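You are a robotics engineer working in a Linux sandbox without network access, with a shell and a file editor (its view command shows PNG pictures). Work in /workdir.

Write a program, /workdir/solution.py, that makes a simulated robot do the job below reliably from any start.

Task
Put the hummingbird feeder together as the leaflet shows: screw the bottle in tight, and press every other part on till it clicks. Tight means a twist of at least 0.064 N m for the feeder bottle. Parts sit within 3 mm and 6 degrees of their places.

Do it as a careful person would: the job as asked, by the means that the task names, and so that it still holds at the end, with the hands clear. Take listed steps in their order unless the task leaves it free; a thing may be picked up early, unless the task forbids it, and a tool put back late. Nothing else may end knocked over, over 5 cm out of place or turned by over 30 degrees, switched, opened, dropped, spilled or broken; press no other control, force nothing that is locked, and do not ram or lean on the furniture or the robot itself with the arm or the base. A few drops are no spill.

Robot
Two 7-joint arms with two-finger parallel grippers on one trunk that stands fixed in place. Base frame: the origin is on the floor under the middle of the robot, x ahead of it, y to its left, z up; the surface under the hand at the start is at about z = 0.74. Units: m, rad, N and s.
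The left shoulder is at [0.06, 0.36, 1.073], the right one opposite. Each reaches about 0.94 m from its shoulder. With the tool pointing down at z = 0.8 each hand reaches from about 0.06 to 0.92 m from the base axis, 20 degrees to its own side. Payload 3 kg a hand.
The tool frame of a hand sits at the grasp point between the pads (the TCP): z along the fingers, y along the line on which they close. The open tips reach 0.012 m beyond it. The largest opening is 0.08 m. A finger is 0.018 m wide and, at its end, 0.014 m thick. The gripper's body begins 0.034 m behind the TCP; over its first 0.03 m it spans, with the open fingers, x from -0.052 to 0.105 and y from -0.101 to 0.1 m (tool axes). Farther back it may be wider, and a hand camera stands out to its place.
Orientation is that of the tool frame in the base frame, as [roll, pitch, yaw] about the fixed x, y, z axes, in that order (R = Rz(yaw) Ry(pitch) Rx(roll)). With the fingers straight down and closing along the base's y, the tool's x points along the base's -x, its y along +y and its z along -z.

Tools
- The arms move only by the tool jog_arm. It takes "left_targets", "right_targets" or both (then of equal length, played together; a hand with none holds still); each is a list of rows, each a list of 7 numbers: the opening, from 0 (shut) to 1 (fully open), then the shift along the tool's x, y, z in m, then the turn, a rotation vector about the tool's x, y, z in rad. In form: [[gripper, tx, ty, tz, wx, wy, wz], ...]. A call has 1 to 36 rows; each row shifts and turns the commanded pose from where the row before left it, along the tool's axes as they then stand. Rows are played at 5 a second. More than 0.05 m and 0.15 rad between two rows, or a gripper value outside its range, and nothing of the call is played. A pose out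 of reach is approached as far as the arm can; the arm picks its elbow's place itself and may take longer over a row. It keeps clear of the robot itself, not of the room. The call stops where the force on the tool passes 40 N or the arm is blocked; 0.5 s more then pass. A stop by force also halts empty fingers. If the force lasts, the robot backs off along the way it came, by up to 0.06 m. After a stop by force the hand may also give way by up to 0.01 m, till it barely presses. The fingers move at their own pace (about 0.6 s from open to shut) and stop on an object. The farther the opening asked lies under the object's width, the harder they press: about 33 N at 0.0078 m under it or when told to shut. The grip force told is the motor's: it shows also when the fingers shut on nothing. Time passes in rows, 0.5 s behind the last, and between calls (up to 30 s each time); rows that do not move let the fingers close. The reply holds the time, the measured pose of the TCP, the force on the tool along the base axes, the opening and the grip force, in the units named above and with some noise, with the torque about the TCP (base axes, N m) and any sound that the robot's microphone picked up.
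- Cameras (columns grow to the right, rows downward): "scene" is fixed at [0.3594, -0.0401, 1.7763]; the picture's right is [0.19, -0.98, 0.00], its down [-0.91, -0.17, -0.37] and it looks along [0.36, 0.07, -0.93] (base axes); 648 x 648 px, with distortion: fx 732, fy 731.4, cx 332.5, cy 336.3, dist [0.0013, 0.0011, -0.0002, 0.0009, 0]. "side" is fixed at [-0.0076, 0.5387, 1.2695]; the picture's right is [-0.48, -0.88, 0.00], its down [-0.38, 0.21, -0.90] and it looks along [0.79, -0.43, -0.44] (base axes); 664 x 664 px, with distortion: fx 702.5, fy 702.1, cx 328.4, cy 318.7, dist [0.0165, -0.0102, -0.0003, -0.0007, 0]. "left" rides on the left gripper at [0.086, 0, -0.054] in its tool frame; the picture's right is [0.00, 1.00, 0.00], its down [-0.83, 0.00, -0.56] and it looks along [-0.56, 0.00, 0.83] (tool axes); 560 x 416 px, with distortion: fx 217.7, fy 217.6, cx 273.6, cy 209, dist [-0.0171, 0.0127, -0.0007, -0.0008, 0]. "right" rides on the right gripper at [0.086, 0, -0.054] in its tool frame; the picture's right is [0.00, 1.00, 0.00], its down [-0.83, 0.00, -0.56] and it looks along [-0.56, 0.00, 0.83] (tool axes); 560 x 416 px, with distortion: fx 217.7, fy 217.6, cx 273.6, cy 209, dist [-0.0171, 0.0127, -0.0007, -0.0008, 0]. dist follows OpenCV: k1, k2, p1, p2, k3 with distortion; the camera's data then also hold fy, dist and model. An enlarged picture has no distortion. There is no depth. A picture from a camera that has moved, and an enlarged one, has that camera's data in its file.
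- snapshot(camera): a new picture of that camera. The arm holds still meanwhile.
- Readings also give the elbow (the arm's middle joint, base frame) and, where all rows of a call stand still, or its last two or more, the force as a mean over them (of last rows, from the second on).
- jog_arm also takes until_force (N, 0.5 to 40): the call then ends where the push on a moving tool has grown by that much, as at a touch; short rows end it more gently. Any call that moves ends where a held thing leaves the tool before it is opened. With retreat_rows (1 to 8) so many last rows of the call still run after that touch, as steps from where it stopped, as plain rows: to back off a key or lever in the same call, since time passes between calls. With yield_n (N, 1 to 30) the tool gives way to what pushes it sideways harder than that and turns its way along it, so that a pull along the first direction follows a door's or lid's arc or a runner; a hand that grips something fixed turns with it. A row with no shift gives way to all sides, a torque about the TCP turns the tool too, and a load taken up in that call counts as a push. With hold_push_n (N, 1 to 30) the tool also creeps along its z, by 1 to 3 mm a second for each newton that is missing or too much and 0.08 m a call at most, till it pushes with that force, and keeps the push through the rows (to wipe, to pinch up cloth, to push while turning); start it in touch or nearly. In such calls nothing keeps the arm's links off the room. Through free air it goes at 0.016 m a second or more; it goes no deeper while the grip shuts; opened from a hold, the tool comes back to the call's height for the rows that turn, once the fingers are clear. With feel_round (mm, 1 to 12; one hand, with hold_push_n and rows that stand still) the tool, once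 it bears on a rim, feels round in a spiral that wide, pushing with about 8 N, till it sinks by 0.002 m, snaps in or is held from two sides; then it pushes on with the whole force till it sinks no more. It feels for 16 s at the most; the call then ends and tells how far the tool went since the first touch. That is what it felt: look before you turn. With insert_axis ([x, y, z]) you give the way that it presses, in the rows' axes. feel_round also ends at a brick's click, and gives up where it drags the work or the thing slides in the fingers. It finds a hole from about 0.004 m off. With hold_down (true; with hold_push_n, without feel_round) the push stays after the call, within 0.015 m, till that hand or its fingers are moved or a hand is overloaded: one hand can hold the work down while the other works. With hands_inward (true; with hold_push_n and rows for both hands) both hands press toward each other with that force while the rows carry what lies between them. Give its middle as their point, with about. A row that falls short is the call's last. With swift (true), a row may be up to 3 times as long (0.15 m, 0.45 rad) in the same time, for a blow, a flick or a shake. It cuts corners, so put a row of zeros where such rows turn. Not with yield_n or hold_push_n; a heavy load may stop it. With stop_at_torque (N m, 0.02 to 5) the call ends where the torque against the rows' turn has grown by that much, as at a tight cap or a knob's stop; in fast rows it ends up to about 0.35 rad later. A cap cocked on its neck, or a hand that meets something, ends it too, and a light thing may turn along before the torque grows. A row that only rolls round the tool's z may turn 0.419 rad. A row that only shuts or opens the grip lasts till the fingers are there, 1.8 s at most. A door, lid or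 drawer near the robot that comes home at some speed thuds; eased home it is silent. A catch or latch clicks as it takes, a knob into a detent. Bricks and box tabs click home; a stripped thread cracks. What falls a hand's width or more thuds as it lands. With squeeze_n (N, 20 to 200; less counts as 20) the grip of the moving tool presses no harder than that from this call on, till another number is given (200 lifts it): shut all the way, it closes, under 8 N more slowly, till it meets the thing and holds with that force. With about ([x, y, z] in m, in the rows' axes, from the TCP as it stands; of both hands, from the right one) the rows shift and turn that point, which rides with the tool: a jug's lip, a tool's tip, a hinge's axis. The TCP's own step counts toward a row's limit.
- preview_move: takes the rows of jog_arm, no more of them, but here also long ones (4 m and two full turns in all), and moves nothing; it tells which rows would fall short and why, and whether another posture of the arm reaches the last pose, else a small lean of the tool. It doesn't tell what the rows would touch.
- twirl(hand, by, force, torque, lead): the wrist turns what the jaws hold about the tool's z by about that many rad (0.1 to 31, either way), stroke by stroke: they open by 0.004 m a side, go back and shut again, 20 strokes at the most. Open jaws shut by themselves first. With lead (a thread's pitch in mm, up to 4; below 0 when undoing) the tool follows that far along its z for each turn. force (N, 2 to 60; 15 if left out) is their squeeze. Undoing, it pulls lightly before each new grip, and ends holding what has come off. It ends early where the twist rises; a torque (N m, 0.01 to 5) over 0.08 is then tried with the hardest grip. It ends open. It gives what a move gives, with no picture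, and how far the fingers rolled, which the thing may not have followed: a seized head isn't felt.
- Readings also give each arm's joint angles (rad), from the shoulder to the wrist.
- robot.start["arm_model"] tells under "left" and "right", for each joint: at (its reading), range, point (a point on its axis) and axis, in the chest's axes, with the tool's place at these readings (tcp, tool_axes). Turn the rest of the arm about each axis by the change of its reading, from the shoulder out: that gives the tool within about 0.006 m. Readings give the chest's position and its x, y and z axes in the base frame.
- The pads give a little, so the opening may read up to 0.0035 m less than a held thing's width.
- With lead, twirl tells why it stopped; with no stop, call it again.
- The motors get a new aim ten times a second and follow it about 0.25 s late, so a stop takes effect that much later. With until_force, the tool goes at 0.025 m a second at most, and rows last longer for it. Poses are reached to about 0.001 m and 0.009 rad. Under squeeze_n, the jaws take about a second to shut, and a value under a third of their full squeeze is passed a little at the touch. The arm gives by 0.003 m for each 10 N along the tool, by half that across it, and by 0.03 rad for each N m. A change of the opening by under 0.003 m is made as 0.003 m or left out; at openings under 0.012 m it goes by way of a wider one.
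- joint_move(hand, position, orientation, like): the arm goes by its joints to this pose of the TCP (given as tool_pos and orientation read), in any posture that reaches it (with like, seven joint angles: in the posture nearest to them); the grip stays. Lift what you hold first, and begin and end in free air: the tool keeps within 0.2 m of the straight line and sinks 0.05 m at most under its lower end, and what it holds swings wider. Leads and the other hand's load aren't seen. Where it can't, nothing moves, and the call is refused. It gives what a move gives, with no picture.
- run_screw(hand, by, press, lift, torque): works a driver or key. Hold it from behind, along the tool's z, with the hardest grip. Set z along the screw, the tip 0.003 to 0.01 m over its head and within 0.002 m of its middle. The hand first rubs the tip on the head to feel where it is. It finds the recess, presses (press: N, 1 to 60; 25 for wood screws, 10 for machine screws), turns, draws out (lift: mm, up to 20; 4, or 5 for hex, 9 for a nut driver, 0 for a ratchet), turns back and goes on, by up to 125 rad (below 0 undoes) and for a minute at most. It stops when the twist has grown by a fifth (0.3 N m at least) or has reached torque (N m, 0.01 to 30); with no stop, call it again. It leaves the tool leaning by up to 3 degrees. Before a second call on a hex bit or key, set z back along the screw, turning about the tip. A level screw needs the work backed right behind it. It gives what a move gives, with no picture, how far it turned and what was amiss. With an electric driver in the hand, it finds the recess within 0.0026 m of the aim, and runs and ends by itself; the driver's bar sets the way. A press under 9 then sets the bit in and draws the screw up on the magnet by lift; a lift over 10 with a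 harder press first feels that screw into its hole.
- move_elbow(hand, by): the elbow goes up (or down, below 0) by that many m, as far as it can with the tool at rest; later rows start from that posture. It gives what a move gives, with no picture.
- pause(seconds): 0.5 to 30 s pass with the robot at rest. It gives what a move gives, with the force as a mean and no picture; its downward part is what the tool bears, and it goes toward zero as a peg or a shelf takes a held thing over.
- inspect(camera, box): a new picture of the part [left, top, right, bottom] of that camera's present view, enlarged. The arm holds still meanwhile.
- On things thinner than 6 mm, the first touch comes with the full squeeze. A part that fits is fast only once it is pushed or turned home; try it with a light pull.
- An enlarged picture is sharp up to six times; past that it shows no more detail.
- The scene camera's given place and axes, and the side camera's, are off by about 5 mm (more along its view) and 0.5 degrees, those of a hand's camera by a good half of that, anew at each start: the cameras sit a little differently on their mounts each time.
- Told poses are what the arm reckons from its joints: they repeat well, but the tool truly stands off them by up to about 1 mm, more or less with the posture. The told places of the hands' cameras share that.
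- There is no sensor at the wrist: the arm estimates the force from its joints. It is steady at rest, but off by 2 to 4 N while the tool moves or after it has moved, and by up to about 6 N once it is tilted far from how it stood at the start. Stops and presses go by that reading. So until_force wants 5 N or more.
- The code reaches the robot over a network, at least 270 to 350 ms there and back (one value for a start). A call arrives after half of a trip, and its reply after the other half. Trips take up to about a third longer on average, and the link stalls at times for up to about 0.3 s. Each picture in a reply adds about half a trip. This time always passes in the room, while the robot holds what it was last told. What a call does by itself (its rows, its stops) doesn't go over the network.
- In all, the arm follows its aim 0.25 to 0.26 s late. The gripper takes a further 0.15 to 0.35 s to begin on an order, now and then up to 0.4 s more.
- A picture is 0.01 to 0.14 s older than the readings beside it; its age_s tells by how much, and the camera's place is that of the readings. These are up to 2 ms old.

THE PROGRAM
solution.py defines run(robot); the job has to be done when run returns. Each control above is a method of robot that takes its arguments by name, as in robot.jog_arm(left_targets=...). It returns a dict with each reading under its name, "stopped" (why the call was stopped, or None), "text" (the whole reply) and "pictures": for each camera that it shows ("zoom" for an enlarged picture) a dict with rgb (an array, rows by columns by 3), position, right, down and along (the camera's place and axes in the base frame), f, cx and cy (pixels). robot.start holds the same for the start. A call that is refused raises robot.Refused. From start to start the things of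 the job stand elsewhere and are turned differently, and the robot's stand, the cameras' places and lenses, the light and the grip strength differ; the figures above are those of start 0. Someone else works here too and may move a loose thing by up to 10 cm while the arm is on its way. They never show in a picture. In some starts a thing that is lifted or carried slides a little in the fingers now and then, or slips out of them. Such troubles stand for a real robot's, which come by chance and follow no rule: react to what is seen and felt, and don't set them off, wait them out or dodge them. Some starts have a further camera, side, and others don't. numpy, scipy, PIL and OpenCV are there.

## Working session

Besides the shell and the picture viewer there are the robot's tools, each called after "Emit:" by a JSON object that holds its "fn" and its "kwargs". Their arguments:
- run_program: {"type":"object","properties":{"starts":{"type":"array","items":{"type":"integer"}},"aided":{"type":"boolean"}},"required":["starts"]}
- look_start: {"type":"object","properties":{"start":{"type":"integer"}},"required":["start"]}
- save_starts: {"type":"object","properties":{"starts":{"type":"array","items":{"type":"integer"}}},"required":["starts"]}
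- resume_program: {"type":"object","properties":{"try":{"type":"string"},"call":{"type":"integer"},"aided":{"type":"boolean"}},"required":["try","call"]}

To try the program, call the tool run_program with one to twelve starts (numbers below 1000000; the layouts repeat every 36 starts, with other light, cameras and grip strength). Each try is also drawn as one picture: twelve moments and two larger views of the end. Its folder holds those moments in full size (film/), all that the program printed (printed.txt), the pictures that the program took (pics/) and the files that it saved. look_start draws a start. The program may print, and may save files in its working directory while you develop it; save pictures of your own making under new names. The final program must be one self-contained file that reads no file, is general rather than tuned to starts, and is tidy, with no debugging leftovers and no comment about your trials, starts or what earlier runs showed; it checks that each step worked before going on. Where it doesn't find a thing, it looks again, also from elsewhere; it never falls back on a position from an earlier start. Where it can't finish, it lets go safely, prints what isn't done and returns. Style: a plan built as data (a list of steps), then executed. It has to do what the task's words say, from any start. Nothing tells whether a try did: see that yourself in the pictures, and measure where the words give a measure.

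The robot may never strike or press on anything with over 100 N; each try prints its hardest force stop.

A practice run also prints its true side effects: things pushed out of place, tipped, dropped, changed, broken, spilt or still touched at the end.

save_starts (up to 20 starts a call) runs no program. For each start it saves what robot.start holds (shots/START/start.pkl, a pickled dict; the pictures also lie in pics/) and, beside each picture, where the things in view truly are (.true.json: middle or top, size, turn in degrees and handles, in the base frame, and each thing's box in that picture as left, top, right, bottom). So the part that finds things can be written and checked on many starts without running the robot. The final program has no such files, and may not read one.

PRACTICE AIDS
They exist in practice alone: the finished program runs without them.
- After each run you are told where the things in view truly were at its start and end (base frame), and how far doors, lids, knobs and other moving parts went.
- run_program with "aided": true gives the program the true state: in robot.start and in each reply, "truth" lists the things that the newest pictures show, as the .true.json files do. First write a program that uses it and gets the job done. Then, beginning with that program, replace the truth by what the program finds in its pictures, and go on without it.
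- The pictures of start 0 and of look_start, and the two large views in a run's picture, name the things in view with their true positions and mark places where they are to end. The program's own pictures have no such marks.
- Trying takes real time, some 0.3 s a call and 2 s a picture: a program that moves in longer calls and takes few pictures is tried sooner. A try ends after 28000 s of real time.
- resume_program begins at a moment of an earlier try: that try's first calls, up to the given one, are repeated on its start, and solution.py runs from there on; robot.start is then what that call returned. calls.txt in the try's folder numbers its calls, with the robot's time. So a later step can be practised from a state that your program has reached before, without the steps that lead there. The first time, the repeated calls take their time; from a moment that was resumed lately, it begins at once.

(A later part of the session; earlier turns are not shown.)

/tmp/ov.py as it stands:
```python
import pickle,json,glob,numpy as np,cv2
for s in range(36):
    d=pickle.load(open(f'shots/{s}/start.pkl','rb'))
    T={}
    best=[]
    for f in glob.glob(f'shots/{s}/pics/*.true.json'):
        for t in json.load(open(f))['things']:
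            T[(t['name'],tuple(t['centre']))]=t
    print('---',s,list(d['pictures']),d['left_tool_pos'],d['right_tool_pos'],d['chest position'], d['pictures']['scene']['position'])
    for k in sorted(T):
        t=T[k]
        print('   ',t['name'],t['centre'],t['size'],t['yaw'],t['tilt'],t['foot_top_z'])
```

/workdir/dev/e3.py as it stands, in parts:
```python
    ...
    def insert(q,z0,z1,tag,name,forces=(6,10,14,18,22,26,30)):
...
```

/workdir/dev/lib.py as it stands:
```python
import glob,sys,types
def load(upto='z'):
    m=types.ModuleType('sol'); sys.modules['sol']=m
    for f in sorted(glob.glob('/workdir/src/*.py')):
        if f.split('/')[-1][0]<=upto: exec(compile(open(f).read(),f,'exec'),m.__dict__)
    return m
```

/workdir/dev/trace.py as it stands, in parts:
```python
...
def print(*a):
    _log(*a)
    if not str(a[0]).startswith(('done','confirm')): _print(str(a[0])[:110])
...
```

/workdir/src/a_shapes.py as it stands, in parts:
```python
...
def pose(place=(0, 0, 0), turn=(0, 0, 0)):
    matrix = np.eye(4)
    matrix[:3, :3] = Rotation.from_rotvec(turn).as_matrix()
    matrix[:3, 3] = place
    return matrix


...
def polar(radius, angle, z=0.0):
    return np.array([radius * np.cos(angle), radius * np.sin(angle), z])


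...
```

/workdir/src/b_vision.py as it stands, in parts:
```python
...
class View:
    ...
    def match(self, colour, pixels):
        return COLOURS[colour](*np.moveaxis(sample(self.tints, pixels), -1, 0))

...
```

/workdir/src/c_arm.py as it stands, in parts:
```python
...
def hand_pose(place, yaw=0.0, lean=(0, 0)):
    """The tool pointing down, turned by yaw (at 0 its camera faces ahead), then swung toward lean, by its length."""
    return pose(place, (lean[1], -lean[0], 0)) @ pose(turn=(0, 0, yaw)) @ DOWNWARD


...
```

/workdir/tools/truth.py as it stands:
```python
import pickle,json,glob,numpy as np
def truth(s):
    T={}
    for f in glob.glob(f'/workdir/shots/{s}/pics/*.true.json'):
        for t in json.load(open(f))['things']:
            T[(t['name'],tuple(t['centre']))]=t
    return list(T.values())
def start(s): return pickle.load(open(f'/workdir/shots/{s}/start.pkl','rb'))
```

```bash
cd /workdir && cat > tools/lg.sh <<'E'
#!/bin/bash
# lg.sh run from to : compact log between call numbers
awk -v a=$2 -v b=$3 '{match($0,/#[0-9]+/); n=substr($0,RSTART+1,RLENGTH-1)+0; if(n>=a&&n<=b)print}' /workdir/runs/$1/log.txt | grep -v "heldfit\|touch from\|search \[\]\|RECOVER \[\]" | sed "s/the force on the tool changed by as much as w//;s/^\[[0-9]*s #/#/;s/  */ /g;s/'until_force'/uf/;s/'hold_push_n'/hp/" | cut -c1-${4:-190}
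E
cat > tools/arm.sh <<'E'
#!/bin/bash
awk -v a=$2 -v b=$3 '$1>=a&&$1<=b' /workdir/runs/$1/arm.txt | sed 's/  */ /g'
E
chmod +x tools/*.sh; for s in 2 11; do grep "blocked" runs/021_start$s/log.txt | head -1| cut -c1-250;  n=$(grep blocked runs/021_start$s/log.txt | head -1 | grep -o "#[0-9]*" | tr -d '#'); tools/arm.sh 021_start$s $((n-22)) $((n+4)); done; grep -h "end;" runs/021*/log.txt; grep -c move runs/021*/arm.txt
```

```text
[645s #356]    jog right {} [0.5018, -0.3632, 1.0732] f [-0.1, -1.2, 0.1] tz 0.0 gap 0.0673 the arm was blocked (forearm on something out ['the right forearm leant on something, up to 57 N', 'hardest press of base, trunk or arm so far: 54 N']
336 jog_ r [ 0.772 -0.131 0.926] e [ 0.3 -0.18 1.2 ] q [ 0.87 1.02 -0.92 1.23 0.79 1.25 -0.03]
337 jog_ r [ 0.771 -0.129 0.881] e [ 0.3 -0.17 1.18] q [ 0.87 1.06 -0.87 1.25 0.8 1.18 -0.04]
338 jog_ r [ 0.771 -0.129 0.881] e [ 0.3 -0.17 1.18] q [ 0.86 1.06 -0.87 1.25 0.81 1.18 -0.04]
339 jog_ r [ 0.771 -0.129 0.916] e [ 0.3 -0.17 1.19] q [ 0.88 1.03 -0.91 1.23 0.8 1.24 -0.03]
341 jog_ r [ 0.725 -0.063 0.937] e [ 0.27 -0.16 1.23] q [ 0.97 0.87 -0.79 1.36 0.63 1.17 -1. ]
342 move r [ 0.725 -0.064 0.937] e [ 0.29 -0.21 1.26] q [ 0.68 0.73 -0.36 1.39 0.27 1.08 -0.85]
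343 jog_ r [0.674 0.008 0.939] e [ 0.27 -0.22 1.27] q [ 0.62 0.65 -0.1 1.47 0.08 1.03 -1.86]
344 jog_ r [0.632 0.066 0.941] e [ 0.27 -0.22 1.28] q [ 0.55 0.64 0.11 1.48 -0.08 1.02 -2.69]
346 jog_ r [0.632 0.067 0.921] e [ 0.28 -0.21 1.27] q [ 0.58 0.67 0.08 1.48 -0.06 1. -2.7 ]
347 jog_ r [0.631 0.067 0.912] e [ 0.28 -0.21 1.27] q [ 0.57 0.68 0.08 1.5 -0.06 0.97 -2.7 ]
348 jog_ r [0.632 0.067 0.906] e [ 0.28 -0.21 1.26] q [ 0.57 0.69 0.09 1.49 -0.06 0.97 -2.7 ]
349 jog_ r [0.63 0.062 0.901] e [ 0.28 -0.22 1.27] q [ 0.55 0.68 0.11 1.52 -0.08 0.94 -2.69]
350 jog_ r [0.631 0.071 0.899] e [ 0.24 -0.15 1.25] q [ 1.01 0.77 -0.48 1.47 0.39 1.01 0.94]
351 jog_ r [0.632 0.069 0.899] e [ 0.23 -0.15 1.25] q [ 1.03 0.77 -0.51 1.47 0.42 1.01 1.14]
353 jog_ r [0.632 0.069 0.899] e [ 0.23 -0.15 1.25] q [ 1.03 0.77 -0.51 1.47 0.42 1.01 1.14]
354 jog_ r [0.632 0.069 0.936] e [ 0.23 -0.15 1.26] q [ 1.03 0.73 -0.52 1.44 0.39 1.08 1.16]
355 jog_ r [ 0.56 -0.172 1.016] e [ 0.14 -0.32 1.39] q [ 1.01 0.03 -0.65 2.19 0.02 0.93 0.68]
356 jog_ r [ 0.502 -0.363 1.073] e [ 0.04 -0.45 1.39] q [ 0.78 -0.44 -0.72 2.4 -0.32 1.09 0.26]
357 jog_ l [0.632 0.069 0.949] e [0.25 0.29 1.33] q [ 0.23 0.42 0.26 1.83 -0.13 0.9 1.45]
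359 jog_ l [0.632 0.068 0.938] e [0.25 0.29 1.32] q [ 0.24 0.44 0.26 1.84 -0.15 0.89 1.46]
360 jog_ l [0.631 0.068 0.898] e [0.27 0.29 1.31] q [ 0.25 0.5 0.24 1.85 -0.16 0.81 1.47]
[579s #331]    jog right {} [0.4999, -0.3794, 1.0807] f [0.1, 0.2, 0.1] tz -0.01 gap 0.0674 the arm was blocked; the commanded pose is no ['the right forearm leant on something, up to 11 N']
309 jog_ r [ 0.756 -0.123 1.01 ] e [ 0.25 -0.21 1.3 ] q [ 0.89 0.61 -0.65 1.59 0.23 0.81 0.3 ]
310 jog_ r [ 0.772 -0.128 0.971] e [ 0.31 -0.23 1.24] q [ 0.63 0.8 -0.49 1.21 0.37 1.21 0.14]
313 jog_ r [ 0.773 -0.128 0.925] e [ 0.31 -0.22 1.22] q [ 0.63 0.85 -0.47 1.24 0.38 1.14 0.14]
314 jog_ r [ 0.773 -0.128 0.882] e [ 0.32 -0.22 1.21] q [ 0.62 0.9 -0.44 1.26 0.4 1.05 0.14]
315 jog_ r [ 0.774 -0.128 0.882] e [ 0.32 -0.22 1.21] q [ 0.61 0.9 -0.44 1.26 0.4 1.06 0.13]
316 jog_ r [ 0.773 -0.128 0.917] e [ 0.31 -0.22 1.22] q [ 0.61 0.86 -0.45 1.25 0.38 1.11 0.14]
318 jog_ r [ 0.727 -0.082 0.936] e [ 0.29 -0.23 1.27] q [ 0.61 0.69 -0.28 1.43 0.2 1.04 -0.84]
319 move r [ 0.727 -0.082 0.936] e [ 0.29 -0.23 1.26] q [ 0.61 0.69 -0.28 1.43 0.2 1.04 -0.84]
320 jog_ r [ 0.676 -0.033 0.937] e [ 0.27 -0.24 1.29] q [ 0.55 0.59 -0.08 1.57 0.04 0.98 -1.9 ]
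321 jog_ r [0.634 0.008 0.938] e [ 0.26 -0.25 1.3 ] q [ 0.46 0.55 0.14 1.65 -0.1 0.95 -2.76]
323 jog_ r [0.632 0.008 0.921] e [ 0.27 -0.24 1.3 ] q [ 0.45 0.57 0.14 1.66 -0.09 0.93 -2.76]
324 jog_ r [0.633 0.008 0.912] e [ 0.27 -0.24 1.29] q [ 0.45 0.58 0.14 1.66 -0.09 0.92 -2.76]
325 jog_ r [0.633 0.008 0.902] e [ 0.28 -0.24 1.29] q [ 0.45 0.6 0.14 1.66 -0.1 0.89 -2.75]
326 jog_ r [0.636 0.006 0.899] e [ 0.23 -0.18 1.28] q [ 0.96 0.66 -0.47 1.65 0.35 0.92 0.94]
327 jog_ r [0.636 0.006 0.899] e [ 0.23 -0.17 1.28] q [ 0.99 0.67 -0.5 1.65 0.38 0.92 1.14]
329 jog_ r [0.636 0.006 0.898] e [ 0.23 -0.17 1.28] q [ 0.99 0.67 -0.5 1.65 0.38 0.92 1.14]
330 jog_ r [0.636 0.006 0.938] e [ 0.22 -0.18 1.29] q [ 1. 0.61 -0.52 1.64 0.34 0.99 1.16]
331 jog_ r [ 0.5 -0.379 1.081] e [ 0.04 -0.46 1.38] q [ 0.78 -0.46 -0.75 2.39 -0.35 1.12 0.23]
332 jog_ l [0.633 0.007 0.948] e [0.26 0.25 1.31] q [ 0.45 0.5 0.11 1.69 -0.06 0.95 1.4 ]
334 jog_ l [0.634 0.008 0.939] e [0.26 0.25 1.31] q [ 0.46 0.52 0.11 1.68 -0.07 0.94 1.4 ]
335 jog_ l [0.634 0.007 0.897] e [0.27 0.24 1.29] q [ 0.47 0.58 0.1 1.7 -0.08 0.86 1.42]
[806s #443] end; real 715 elbow -0.438 366
[680s #383] end; real 550 elbow -0.4379 377
[721s #405] end; real 674 elbow -0.4619 331
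[658s #378] end; real 614 elbow -0.5418 196
[792s #431] end; real 709 elbow -0.4529 356
[772s #454] end; real 680 elbow -0.4219 51
[861s #491] end; real 763 elbow -0.459 416
[713s #459] end; real 595 elbow -0.6279 439
runs/021_start0/arm.txt:20
runs/021_start10/arm.txt:18
runs/021_start11/arm.txt:16
runs/021_start12/arm.txt:12
runs/021_start2/arm.txt:28
runs/021_start3/arm.txt:26
runs/021_start7/arm.txt:30
runs/021_start9/arm.txt:43
```

```bash
cd /workdir && n=$(grep "done: lay" runs/021_start9/log.txt | grep -o "#[0-9]*" | tr -d '#'); tools/lg.sh 021_start9 $n 440 150 | grep -v "jog right {uf: 6}"; tools/arm.sh 021_start9 425 440
```

```text
#272] done: press bee guard 4 on
#272] done: lay the hanger cap ready
#275] saw draining peg [ 0.5313 -0.6554] yaw -0.0 0.94 err=[1.3 0.6] z=[0.74, 0.782] tilt=0
#275] pick right bottle [ 0.4423 -0.5887]
#281] saw bottle [ 0.4423 -0.5876] yaw 110.5 0.96 err=[0.3 0.4] z=[0.74, 0.796] tilt=90
#286] holds 0.0551 at [109.6758 0.1231 45.3772] lean 20 spin -1.40
#292] jog right {} [0.5247, -0.6504, 0.9273] f [0.2, 1.4, -1.1] tz -0.03 gap 0.0551 ['s far as the arm can: row 2 (row 2: joint 6 at its end (1 is at 
#293] in hand: shift [ 0.1 0.3 -1.9] turn [-0. 1. 0.1] err=[0.8 0.9] z=[0.807, 0.963] tilt=3
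#294] jog right {} [0.5238, -0.651, 0.9142] f [0.9, 1.1, 0.3] tz -0.15 gap 0.0551 ['as far as the arm can: row 3 (row 3: joint 6 at its end (1 is at t
#295] jog right {} [0.5248, -0.6502, 0.914] f [1.6, 0.5, -0.1] tz -0.29 gap 0.0551 ['s far as the arm can: row 1 (row 1: joint 6 at its end (1 is at t
#296] touched at [-5.2 0.8 32.5]
#297] jog right {} [0.5262, -0.6531, 0.9148] f [0.6, 0.7, -1.3] tz -0.15 gap 0.0551 ['s far as the arm can: row 2 (row 2: joint 6 at its end (1 is at 
#298] jog right {} [0.5263, -0.6527, 0.9133] f [-0.1, 1.5, -1.0] tz -0.14 gap 0.0551 ['s far as the arm can: row 1 (row 1: joint 6 at its end (1 is at
#299] touched at [-4.5 1.3 30.6]
#301] jog right {} [0.5249, -0.6496, 0.9134] f [0.6, 0.3, -0.5] tz -0.16 gap 0.0551 ['s far as the arm can: row 1 (row 1: joint 6 at its end (1 is at 
#302] touched at [-3.1 -1.6 30.6]
#303] jog right {} [0.5275, -0.6549, 0.9155] f [1.3, 2.0, -0.5] tz -0.17 gap 0.0551 ['s far as the arm can: row 4 (row 4: joint 6 at its end (1 is at 
#304] jog right {} [0.5287, -0.6557, 0.9144] f [1.8, 1.2, 0.3] tz -0.22 gap 0.0551 ['s far as the arm can: row 1 (row 1: joint 6 at its end (1 is at t
#305] touched at [-5.1 1.6 29.4]
#306] jog right {} [0.5252, -0.6483, 0.9147] f [1.9, 0.4, 0.7] tz -0.04 gap 0.0551 ['s far as the arm can: row 4 (row 4: joint 6 at its end (1 is at t
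#307] jog right {} [0.5251, -0.6475, 0.9136] f [0.8, 1.0, 1.3] tz -0.08 gap 0.0551 ['s far as the arm can: row 1 (row 1: joint 6 at its end (1 is at t
#308] touched at [-0.2 -1.6 27.6]
#308] setback (stand the bottle on the draining peg): the bottle did not slide over the draining peg
#319] touched at [ 1.1 0.2 -0.5]
#321] put bottle [ 0.34 -0.53]
#329] saw draining peg [ 0.531 -0.6556] yaw -0.0 0.98 err=[1. 0.4] z=[0.74, 0.782] tilt=0
#329] pick right bottle [ 0.34 -0.53]
#335] saw bottle [ 0.3463 -0.5332] yaw -120.1 0.91 err=[1.3 0.8] z=[0.735, 0.8] tilt=90
#340] holds 0.0543 at [109.0948 0.0771 44.457 ] lean 20 spin 0.68
#348] jog right {} [0.524, -0.6495, 0.9254] f [1.3, 1.5, -0.4] tz -0.26 gap 0.0543 ['s far as the arm can: row 2 (row 2: joint 6 at its end (1 is at t
#349] in hand: shift [ 0.9 -0. -0.6] turn [ 0. 0.8 -0.1] err=[-0.2 0.7] z=[0.805, 0.962] tilt=3
#350] jog right {} [0.5244, -0.6492, 0.9149] f [0.6, 0.3, 0.3] tz -0.21 gap 0.0543 ['s far as the arm can: row 3 (row 3: joint 6 at its end (1 is at t
#351] jog right {} [0.5246, -0.6492, 0.9138] f [1.8, 0.8, 0.5] tz -0.3 gap 0.0543 ['s far as the arm can: row 1 (row 1: joint 6 at its end (1 is at th
#352] touched at [-4.1 1.5 28.1]
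#353] jog right {} [0.5262, -0.6518, 0.9134] f [1.4, 1.7, 1.1] tz -0.32 gap 0.0543 ['s far as the arm can: row 3 (row 3: joint 6 at its end (1 is at t
#354] jog right {} [0.5258, -0.6528, 0.9132] f [0.2, 2.7, 0.6] tz -0.15 gap 0.0543 ['s far as the arm can: row 1 (row 1: joint 6 at its end (1 is at t
#355] touched at [-4.9 1.8 29.5]
#357] jog right {} [0.5243, -0.6496, 0.9138] f [1.8, -0.7, 0.3] tz -0.19 gap 0.0543 ['s far as the arm can: row 1 (row 1: joint 6 at its end (1 is at 
#358] touched at [-2.8 -0.8 27.8]
#359] jog right {} [0.5247, -0.6503, 0.9151] f [1.8, 1.4, -0.8] tz -0.38 gap 0.0543 ['s far as the arm can: row 3 (row 3: joint 6 at its end (1 is at 
#360] jog right {} [0.526, -0.6532, 0.9134] f [1.6, 1.0, 1.2] tz -0.25 gap 0.0543 ['s far as the arm can: row 1 (row 1: joint 6 at its end (1 is at th
#361] touched at [-6. 4. 27.9]
#362] jog right {} [0.5243, -0.6499, 0.9141] f [1.1, -0.1, -0.3] tz -0.01 gap 0.0543 ['s far as the arm can: row 4 (row 4: joint 6 at its end (1 is at
#364] touched at [-2.2 1.3 36. ]
#364] setback (stand the bottle on the draining peg): the bottle did not slide over the draining peg
#375] touched at [-0.5 -0. -0.6]
#377] put bottle [ 0.34 -0.53]
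#385] saw draining peg [ 0.5312 -0.6556] yaw -0.0 1.0 err=[1.2 0.4] z=[0.74, 0.782] tilt=0
#385] pick right bottle [ 0.34 -0.53]
#391] saw bottle [ 0.3397 -0.5294] yaw -120.0 0.9 err=[0.7 0.6] z=[0.735, 0.8] tilt=90
#396] holds 0.0543 at [109.4664 0.0093 44.4491] lean 20 spin 0.68
#399] jog right {} [0.4001, -0.5309, 0.9256] f [1.7, 1.0, -0.6] tz -0.03 gap 0.0364 the held thing left the tool; the commanded p ['heard: thud']
#399] setback (stand the bottle on the draining peg): the bottle slipped out of the fingers
#401] search ['bottle']
#410] saw draining peg [ 0.5314 -0.6557] yaw -0.0 0.97 err=[1.4 1.3] z=[0.74, 0.782] tilt=0
#410] pick right bottle [ 0.4527 -0.6162]
#422] saw bottle [ 0.4519 -0.6178] yaw -115.7 0.91 err=[0.9 1.2] z=[0.734, 0.802] tilt=90
#427] holds 0.0546 at [109.3501 0.0003 43.8388] lean 20 spin 0.83
#439] jog right {} [0.5276, -0.648, 0.9253] f [1.2, 1.2, -0.9] tz -0.12 gap 0.0546 the arm was blocked; the commanded pose is no ['the right forearm l
#439] setback (stand the bottle on the draining peg): the right arm stopped in row 3 (right hand): the arm was blocked; the commanded pose is now the 
#440] jog right {} [0.5296, -0.647, 0.9301] f [0.8, 0.1, -2.2] tz -0.16 gap 0.0546 the arm was blocked (forearm on something out ['the right forearm l
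#440] setback (freeing the hands): the right arm stopped in row 2 (right hand): the arm was blocked (forearm on something outside); the commanded pose
425 jog_ r [ 0.47 -0.581 0.773] e [ 0.2 -0.54 1.31] q [ 1.99 -0.55 -2.48 2.35 -1.22 0.73 -0.59]
426 jog_ r [ 0.47 -0.581 0.772] e [ 0.2 -0.54 1.31] q [ 1.99 -0.55 -2.48 2.35 -1.22 0.73 -0.59]
427 jog_ r [ 0.47 -0.58 0.807] e [ 0.18 -0.52 1.33] q [ 1.95 -0.44 -2.42 2.39 -1.1 0.73 -0.68]
429 jog_ r [ 0.473 -0.584 0.926] e [ 0.14 -0.4 1.39] q [ 1.76 -0.02 -2.18 2.48 -0.61 0.71 -0.96]
430 jog_ r [ 0.483 -0.597 0.926] e [ 0.14 -0.4 1.39] q [ 1.72 -0.02 -2.18 2.52 -0.91 0.56 -0.31]
431 jog_ r [ 0.494 -0.611 0.926] e [ 0.14 -0.42 1.38] q [ 1.7 -0.07 -2.2 2.5 -1.36 0.51 0.46]
432 move r [ 0.494 -0.611 0.926] e [ 0.14 -0.42 1.38] q [ 1.71 -0.07 -2.2 2.5 -1.36 0.51 0.46]
433 jog_ r [ 0.504 -0.623 0.926] e [ 0.14 -0.43 1.38] q [ 1.79 -0.11 -2.27 2.48 -1.76 0.56 1.23]
434 move r [ 0.505 -0.624 0.926] e [ 0.14 -0.43 1.38] q [ 1.78 -0.11 -2.27 2.48 -1.76 0.56 1.22]
435 jog_ r [ 0.515 -0.636 0.926] e [ 0.14 -0.45 1.38] q [ 1.76 -0.18 -2.22 2.48 -2.08 0.71 1.91]
436 move r [ 0.515 -0.636 0.926] e [ 0.14 -0.45 1.38] q [ 1.76 -0.17 -2.22 2.48 -2.08 0.71 1.9 ]
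437 jog_ r [ 0.523 -0.645 0.925] e [ 0.08 -0.58 1.31] q [ 1.3 -0.67 -1.76 2.54 -2.38 1.18 2.07]
438 move r [ 0.523 -0.645 0.925] e [ 0.08 -0.58 1.31] q [ 1.3 -0.67 -1.76 2.54 -2.38 1.18 2.07]
439 jog_ r [ 0.528 -0.648 0.925] e [ 0.06 -0.63 1.26] q [ 1.26 -0.9 -1.74 2.56 -2.52 1.34 2.06]
440 jog_ r [ 0.53 -0.647 0.93 ] e [ 0.06 -0.63 1.26] q [ 1.26 -0.9 -1.73 2.56 -2.52 1.35 2.05]
```

View /workdir/runs/021_start9/film.png

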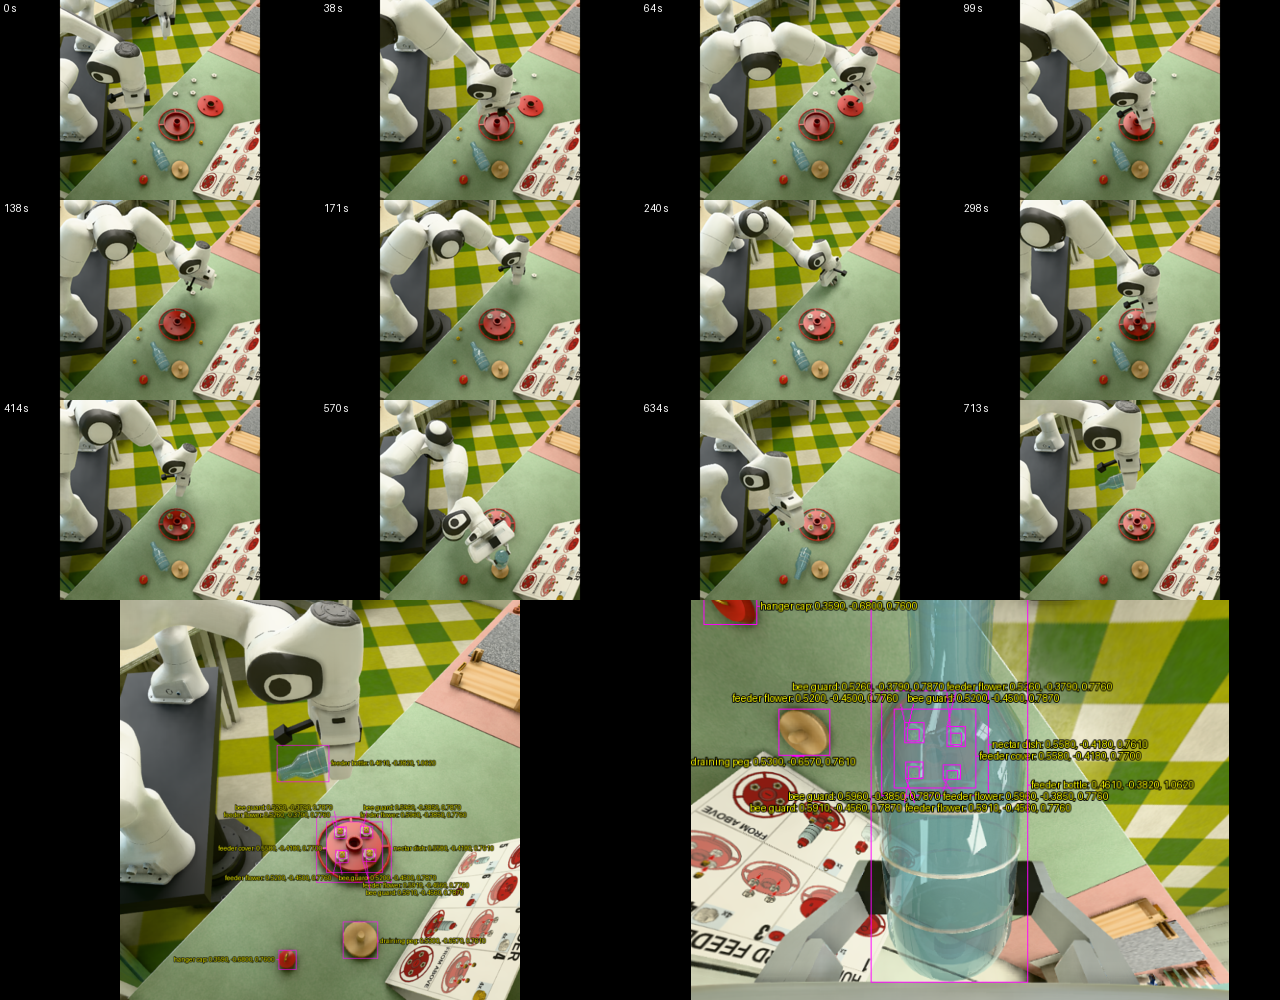

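```bash
cd /workdir && cat > dev/t_ik.py <<'E'
import sys,types; sys.path.insert(0,'/workdir/dev')
from ov import *
from scipy.optimize import least_squares
np.set_printoptions(precision=2,suppress=True,linewidth=220)
S=pickle.load(open('/workdir/shots/3/start.pkl','rb')); R=types.SimpleNamespace(start=S)
def model(h):
    m=S['arm_model'][h]; P=np.array(m['point'])+S['chest position']; A=np.array(m['axis']); q0=np.array(m['at'])
    T=pose(np.array(m['tcp'])+S['chest position']); T[:3,:3]=np.array(m['tool_axes']).T
    def fk(q):
        M=np.eye(4)
        for p,a,d in zip(P,A,q-q0): M=M@pose(p,a*d)@pose(-p)
        return M@T
    return fk,np.array(m['range'])
def ik(h,tool,q):
    fk,rg=model(h); idx=[0,1,3,4,5,6]
    def f(x):
        z=q.copy(); z[idx]=x; d=np.linalg.inv(tool)@fk(z); return np.r_[d[:3,3]*3,Rotation.from_matrix(d[:3,:3]).as_rotvec()]
    r=least_squares(f,q[idx],bounds=(rg[idx,0],rg[idx,1]),max_nfev=40); z=q.copy(); z[idx]=r.x
    return z,r.cost<1e-6
if __name__=='__main__':
  print(model('left')[1][6],S['left_joint angles'],S['left_orientation'])
  for dist in (0.47,0.556,0.65,0.75,0.8):
    for lean in (65,):
      for a in (-1.8,-1.5,-1.2,-0.9,-0.6,-0.3,0.6,0.9,1.2):
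        tool=hand_pose((0.06+dist,-0.36,0.872),a,polar(np.radians(lean),a)[:2]); out=[]
        for q5,q6,q7 in ((1.5*np.sign(a),1,-1),(1.5*np.sign(a),1,1),(0,-0.2,0)):
            q,ok=ik('right',tool,np.array([0,0.4,0,1.9,q5,q6,q7]))
            if ok and not any(np.allclose(q,o,atol=.05) for o in out): out.append(q)
        print(dist,lean,a,*out)
E
python3 dev/t_ik.py; python3 - <<'E'
import sys; sys.path.insert(0,'/workdir/tools')
from truth import *
print([ (s,round(float(np.hypot(t['centre'][0]-.06,t['centre'][1]+.36)),2)) for s in range(36) for t in truth(s) if 'peg' in t['name']])
E
```

```text
[-3.65  2.08] [0.363, -0.051, 0.101, 2.361, 0.007, 0.831, 0.459] [-3.141, 0.0, -3.142]
0.47 65 -1.8 [ 0.33  0.49  0.    2.1  -0.88  1.46 -3.61]
0.47 65 -1.5 [ 0.35  0.39  0.    2.28 -1.13  1.3  -3.62]
0.47 65 -1.2 [ 0.33  0.3   0.    2.43 -1.42  1.16 -3.59]
0.47 65 -0.9
0.47 65 -0.6
0.47 65 -0.3
0.47 65 0.6 [-0.19  0.16  0.    2.65  2.19  0.92 -2.84]
0.47 65 0.9 [-0.28  0.22  0.    2.56  1.78  1.03 -2.75]
0.47 65 1.2 [-0.33  0.3   0.    2.43  1.42  1.16 -2.69]
0.556 65 -1.8
0.556 65 -1.5
0.556 65 -1.2
0.556 65 -0.9
0.556 65 -0.6
0.556 65 -0.3
0.556 65 0.6 [-0.14  0.32  0.    2.39  2.18  0.84 -2.75]
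0.556 65 0.9 [-0.22  0.38  0.    2.31  1.77  0.98 -2.64]
0.556 65 1.2 [-0.28  0.45  0.    2.17  1.43  1.15 -2.58]
0.65 65 -1.8
0.65 65 -1.5
0.65 65 -1.2
0.65 65 -0.9
0.65 65 -0.6
0.65 65 -0.3
0.65 65 0.6 [-0.1   0.51  0.    2.08  2.12  0.76 -2.62]
0.65 65 0.9 [-0.18  0.56  0.    2.    1.73  0.94 -2.5 ]
0.65 65 1.2 [-0.23  0.64  0.    1.85  1.4   1.15 -2.43]
0.75 65 -1.8
0.75 65 -1.5
0.75 65 -1.2
0.75 65 -0.9
0.75 65 -0.6
0.75 65 -0.3
0.75 65 0.6 [-0.07  0.73  0.    1.7   2.    0.67 -2.42]
0.75 65 0.9 [-0.14  0.79  0.    1.61  1.63  0.9  -2.3 ]
0.75 65 1.2 [-0.2   0.9   0.    1.41  1.34  1.16 -2.22]
0.8 65 -1.8
0.8 65 -1.5
0.8 65 -1.2
0.8 65 -0.9
0.8 65 -0.6
0.8 65 -0.3
0.8 65 0.6 [-0.06  0.86  0.    1.47  1.9   0.63 -2.28]
0.8 65 0.9 [-0.13  0.93  0.    1.37  1.56  0.89 -2.17]
0.8 65 1.2 [-0.19  1.08  0.    1.1   1.29  1.19 -2.09]
[(0, 0.75), (1, 0.73), (2, 0.75), (3, 0.73), (4, 0.71), (5, 0.49), (6, 0.72), (7, 0.75), (8, 0.73), (9, 0.56), (10, 0.71), (11, 0.75), (12, 0.47), (13, 0.66), (14, 0.79), (15, 0.72), (16, 0.71), (17, 0.71), (18, 0.72), (19, 0.72), (20, 0.72), (21, 0.72), (22, 0.72), (23, 0.73), (24, 0.65), (25, 0.75), (26, 0.72), (27, 0.73), (28, 0.7), (29, 0.77), (30, 0.79), (31, 0.73), (32, 0.75), (33, 0.75), (35, 0.75)]
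```

```bash
cd /workdir && n=$(grep "done: press bee guard 3" runs/021_start10/log.txt | grep -o "#[0-9]*" | tr -d '#'); tools/lg.sh 021_start10 $n 440 230 | grep -v "jog right {uf: 6}" | head -30; for s in 3 7 9; do grep -h -B3 -A8 "left the tool" runs/021_start$s/log.txt | grep -v "heldfit\|touch" | cut -c1-210; echo; done
```

```text
#346] done: press bee guard 3 on
#346] pick right bottle [ 0.7073 -0.5223]
#350] saw bottle [ 0.7051 -0.5234] yaw 19.6 0.93 err=[-0.9 -1.4] z=[0.74, 0.796] tilt=90
#355] jog right {} [0.7174, -0.5195, 0.8077] f [-1.5, 0.5, 0.4] tz -0.08 gap 0.0116 the held thing left the tool; the commanded p 
#355] setback (press bee guard 4 on): the bottle slipped out of the fingers
#357] search ['bottle']
#360] pick right bottle [ 0.7302 -0.5128]
#363] saw bottle [ 0.7297 -0.5129] yaw 17.7 0.93 err=[-1.3 -0.9] z=[0.735, 0.8] tilt=90
#368] holds 0.0544 at [-63.4972 -0.1361 4.3472] lean 0 spin -0.26
#372] touched at [ 0.1 -0.5 0.1]
#374] put bottle [ 0.66 -0.57]
#374] pick right bee guard [ 0.765 -0.525]
#378] setback (press bee guard 4 on): the bee guard is not where it was
#379] setback (press bee guard 4 on): the bee guard is out of reach
#380] setback (press bee guard 4 on): the bee guard is out of reach
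#381] setback (press bee guard 4 on): the bee guard is out of reach
#382] setback (press bee guard 4 on): the bee guard is out of reach
#383] done: take the hands away
#383] not done: press bee guard 4 on; lay the hanger cap ready; stand the bottle on the draining peg; set the bottle into the dish; screw the bottle tight; press the hanger cap on
#383] end; real 550 elbow -0.4379 377
[261s #156] done: press flower 3 on
[261s #156]  pick left flower [0.69 0.43]
[271s #161]   saw flower [0.6947 0.432 ] yaw 57.5 0.98 err=[-0.3 -0. ] z=[0.74, 0.758] tilt=0
[282s #167]    jog left {} [0.6942, 0.4319, 0.7882] f [0.8, -0.7, -1.7] tz -0.08 gap 0.0 the held thing left the tool; the commanded p 
[282s #167] setback (press flower 4 on): the flower slipped out of the fingers
[286s #169]  search ['flower']
[288s #172]   RECOVER []
[288s #172]  pick left flower [0.695  0.4325]
[293s #175]   saw flower [0.6944 0.4316] yaw 0.8 0.95 err=[ 0.4 -0.4] z=[0.74, 0.758] tilt=0
[301s #180]   holds 0.0307 at [-0.0118 -0.0332 13.898 ] lean 0 spin 1.00

[649s #377] done: stand the bottle on the draining peg
[649s #377]  pick right bottle [ 0.7717 -0.1283]
[656s #383]   saw bottle [ 0.7745 -0.1288] yaw 165.0 0.94 err=[ 0.5 -0.8] z=[0.754, 0.907] tilt=0
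[666s #388]    jog right {} [0.7753, -0.129, 0.9174] f [1.4, -0.4, 1.1] tz -0.01 gap 0.0146 the held thing left the tool; the commanded p 
[666s #388] setback (set the bottle into the dish): the bottle slipped out of the fingers
[670s #390]  search ['bottle']
[672s #393]   RECOVER []
[672s #393]  pick right bottle [ 0.775  -0.1285]
[676s #396]   saw bottle [ 0.7749 -0.1281] yaw -0.0 0.74 err=[ 0.9 -0.1] z=[0.754, 0.907] tilt=0
[686s #401]   holds 0.0558 at [ -0.5021   0.2748 127.098 ] lean 0 spin -0.84

[610s #385]  pick right bottle [ 0.34 -0.53]
[617s #391]   saw bottle [ 0.3397 -0.5294] yaw -120.0 0.9 err=[0.7 0.6] z=[0.735, 0.8] tilt=90
[627s #396]   holds 0.0543 at [109.4664   0.0093  44.4491] lean 20 spin 0.68
[631s #399]    jog right {} [0.4001, -0.5309, 0.9256] f [1.7, 1.0, -0.6] tz -0.03 gap 0.0364 the held thing left the tool; the commanded p ['heard: thud']
[631s #399] setback (stand the bottle on the draining peg): the bottle slipped out of the fingers
[634s #401]  search ['bottle']
[639s #406]   RECOVER []
[645s #410]   saw draining peg [ 0.5314 -0.6557] yaw -0.0 0.97 err=[1.4 1.3] z=[0.74, 0.782] tilt=0
[645s #410]  pick right bottle [ 0.4527 -0.6162]
[660s #422]   saw bottle [ 0.4519 -0.6178] yaw -115.7 0.91 err=[0.9 1.2] z=[0.734, 0.802] tilt=90
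[669s #427]   holds 0.0546 at [109.3501   0.0003  43.8388] lean 20 spin 0.83
[686s #439]    jog right {} [0.5276, -0.648, 0.9253] f [1.2, 1.2, -0.9] tz -0.12 gap 0.0546 the arm was blocked; the commanded pose is no ['the right forearm leant on something, up to 44 N']
```

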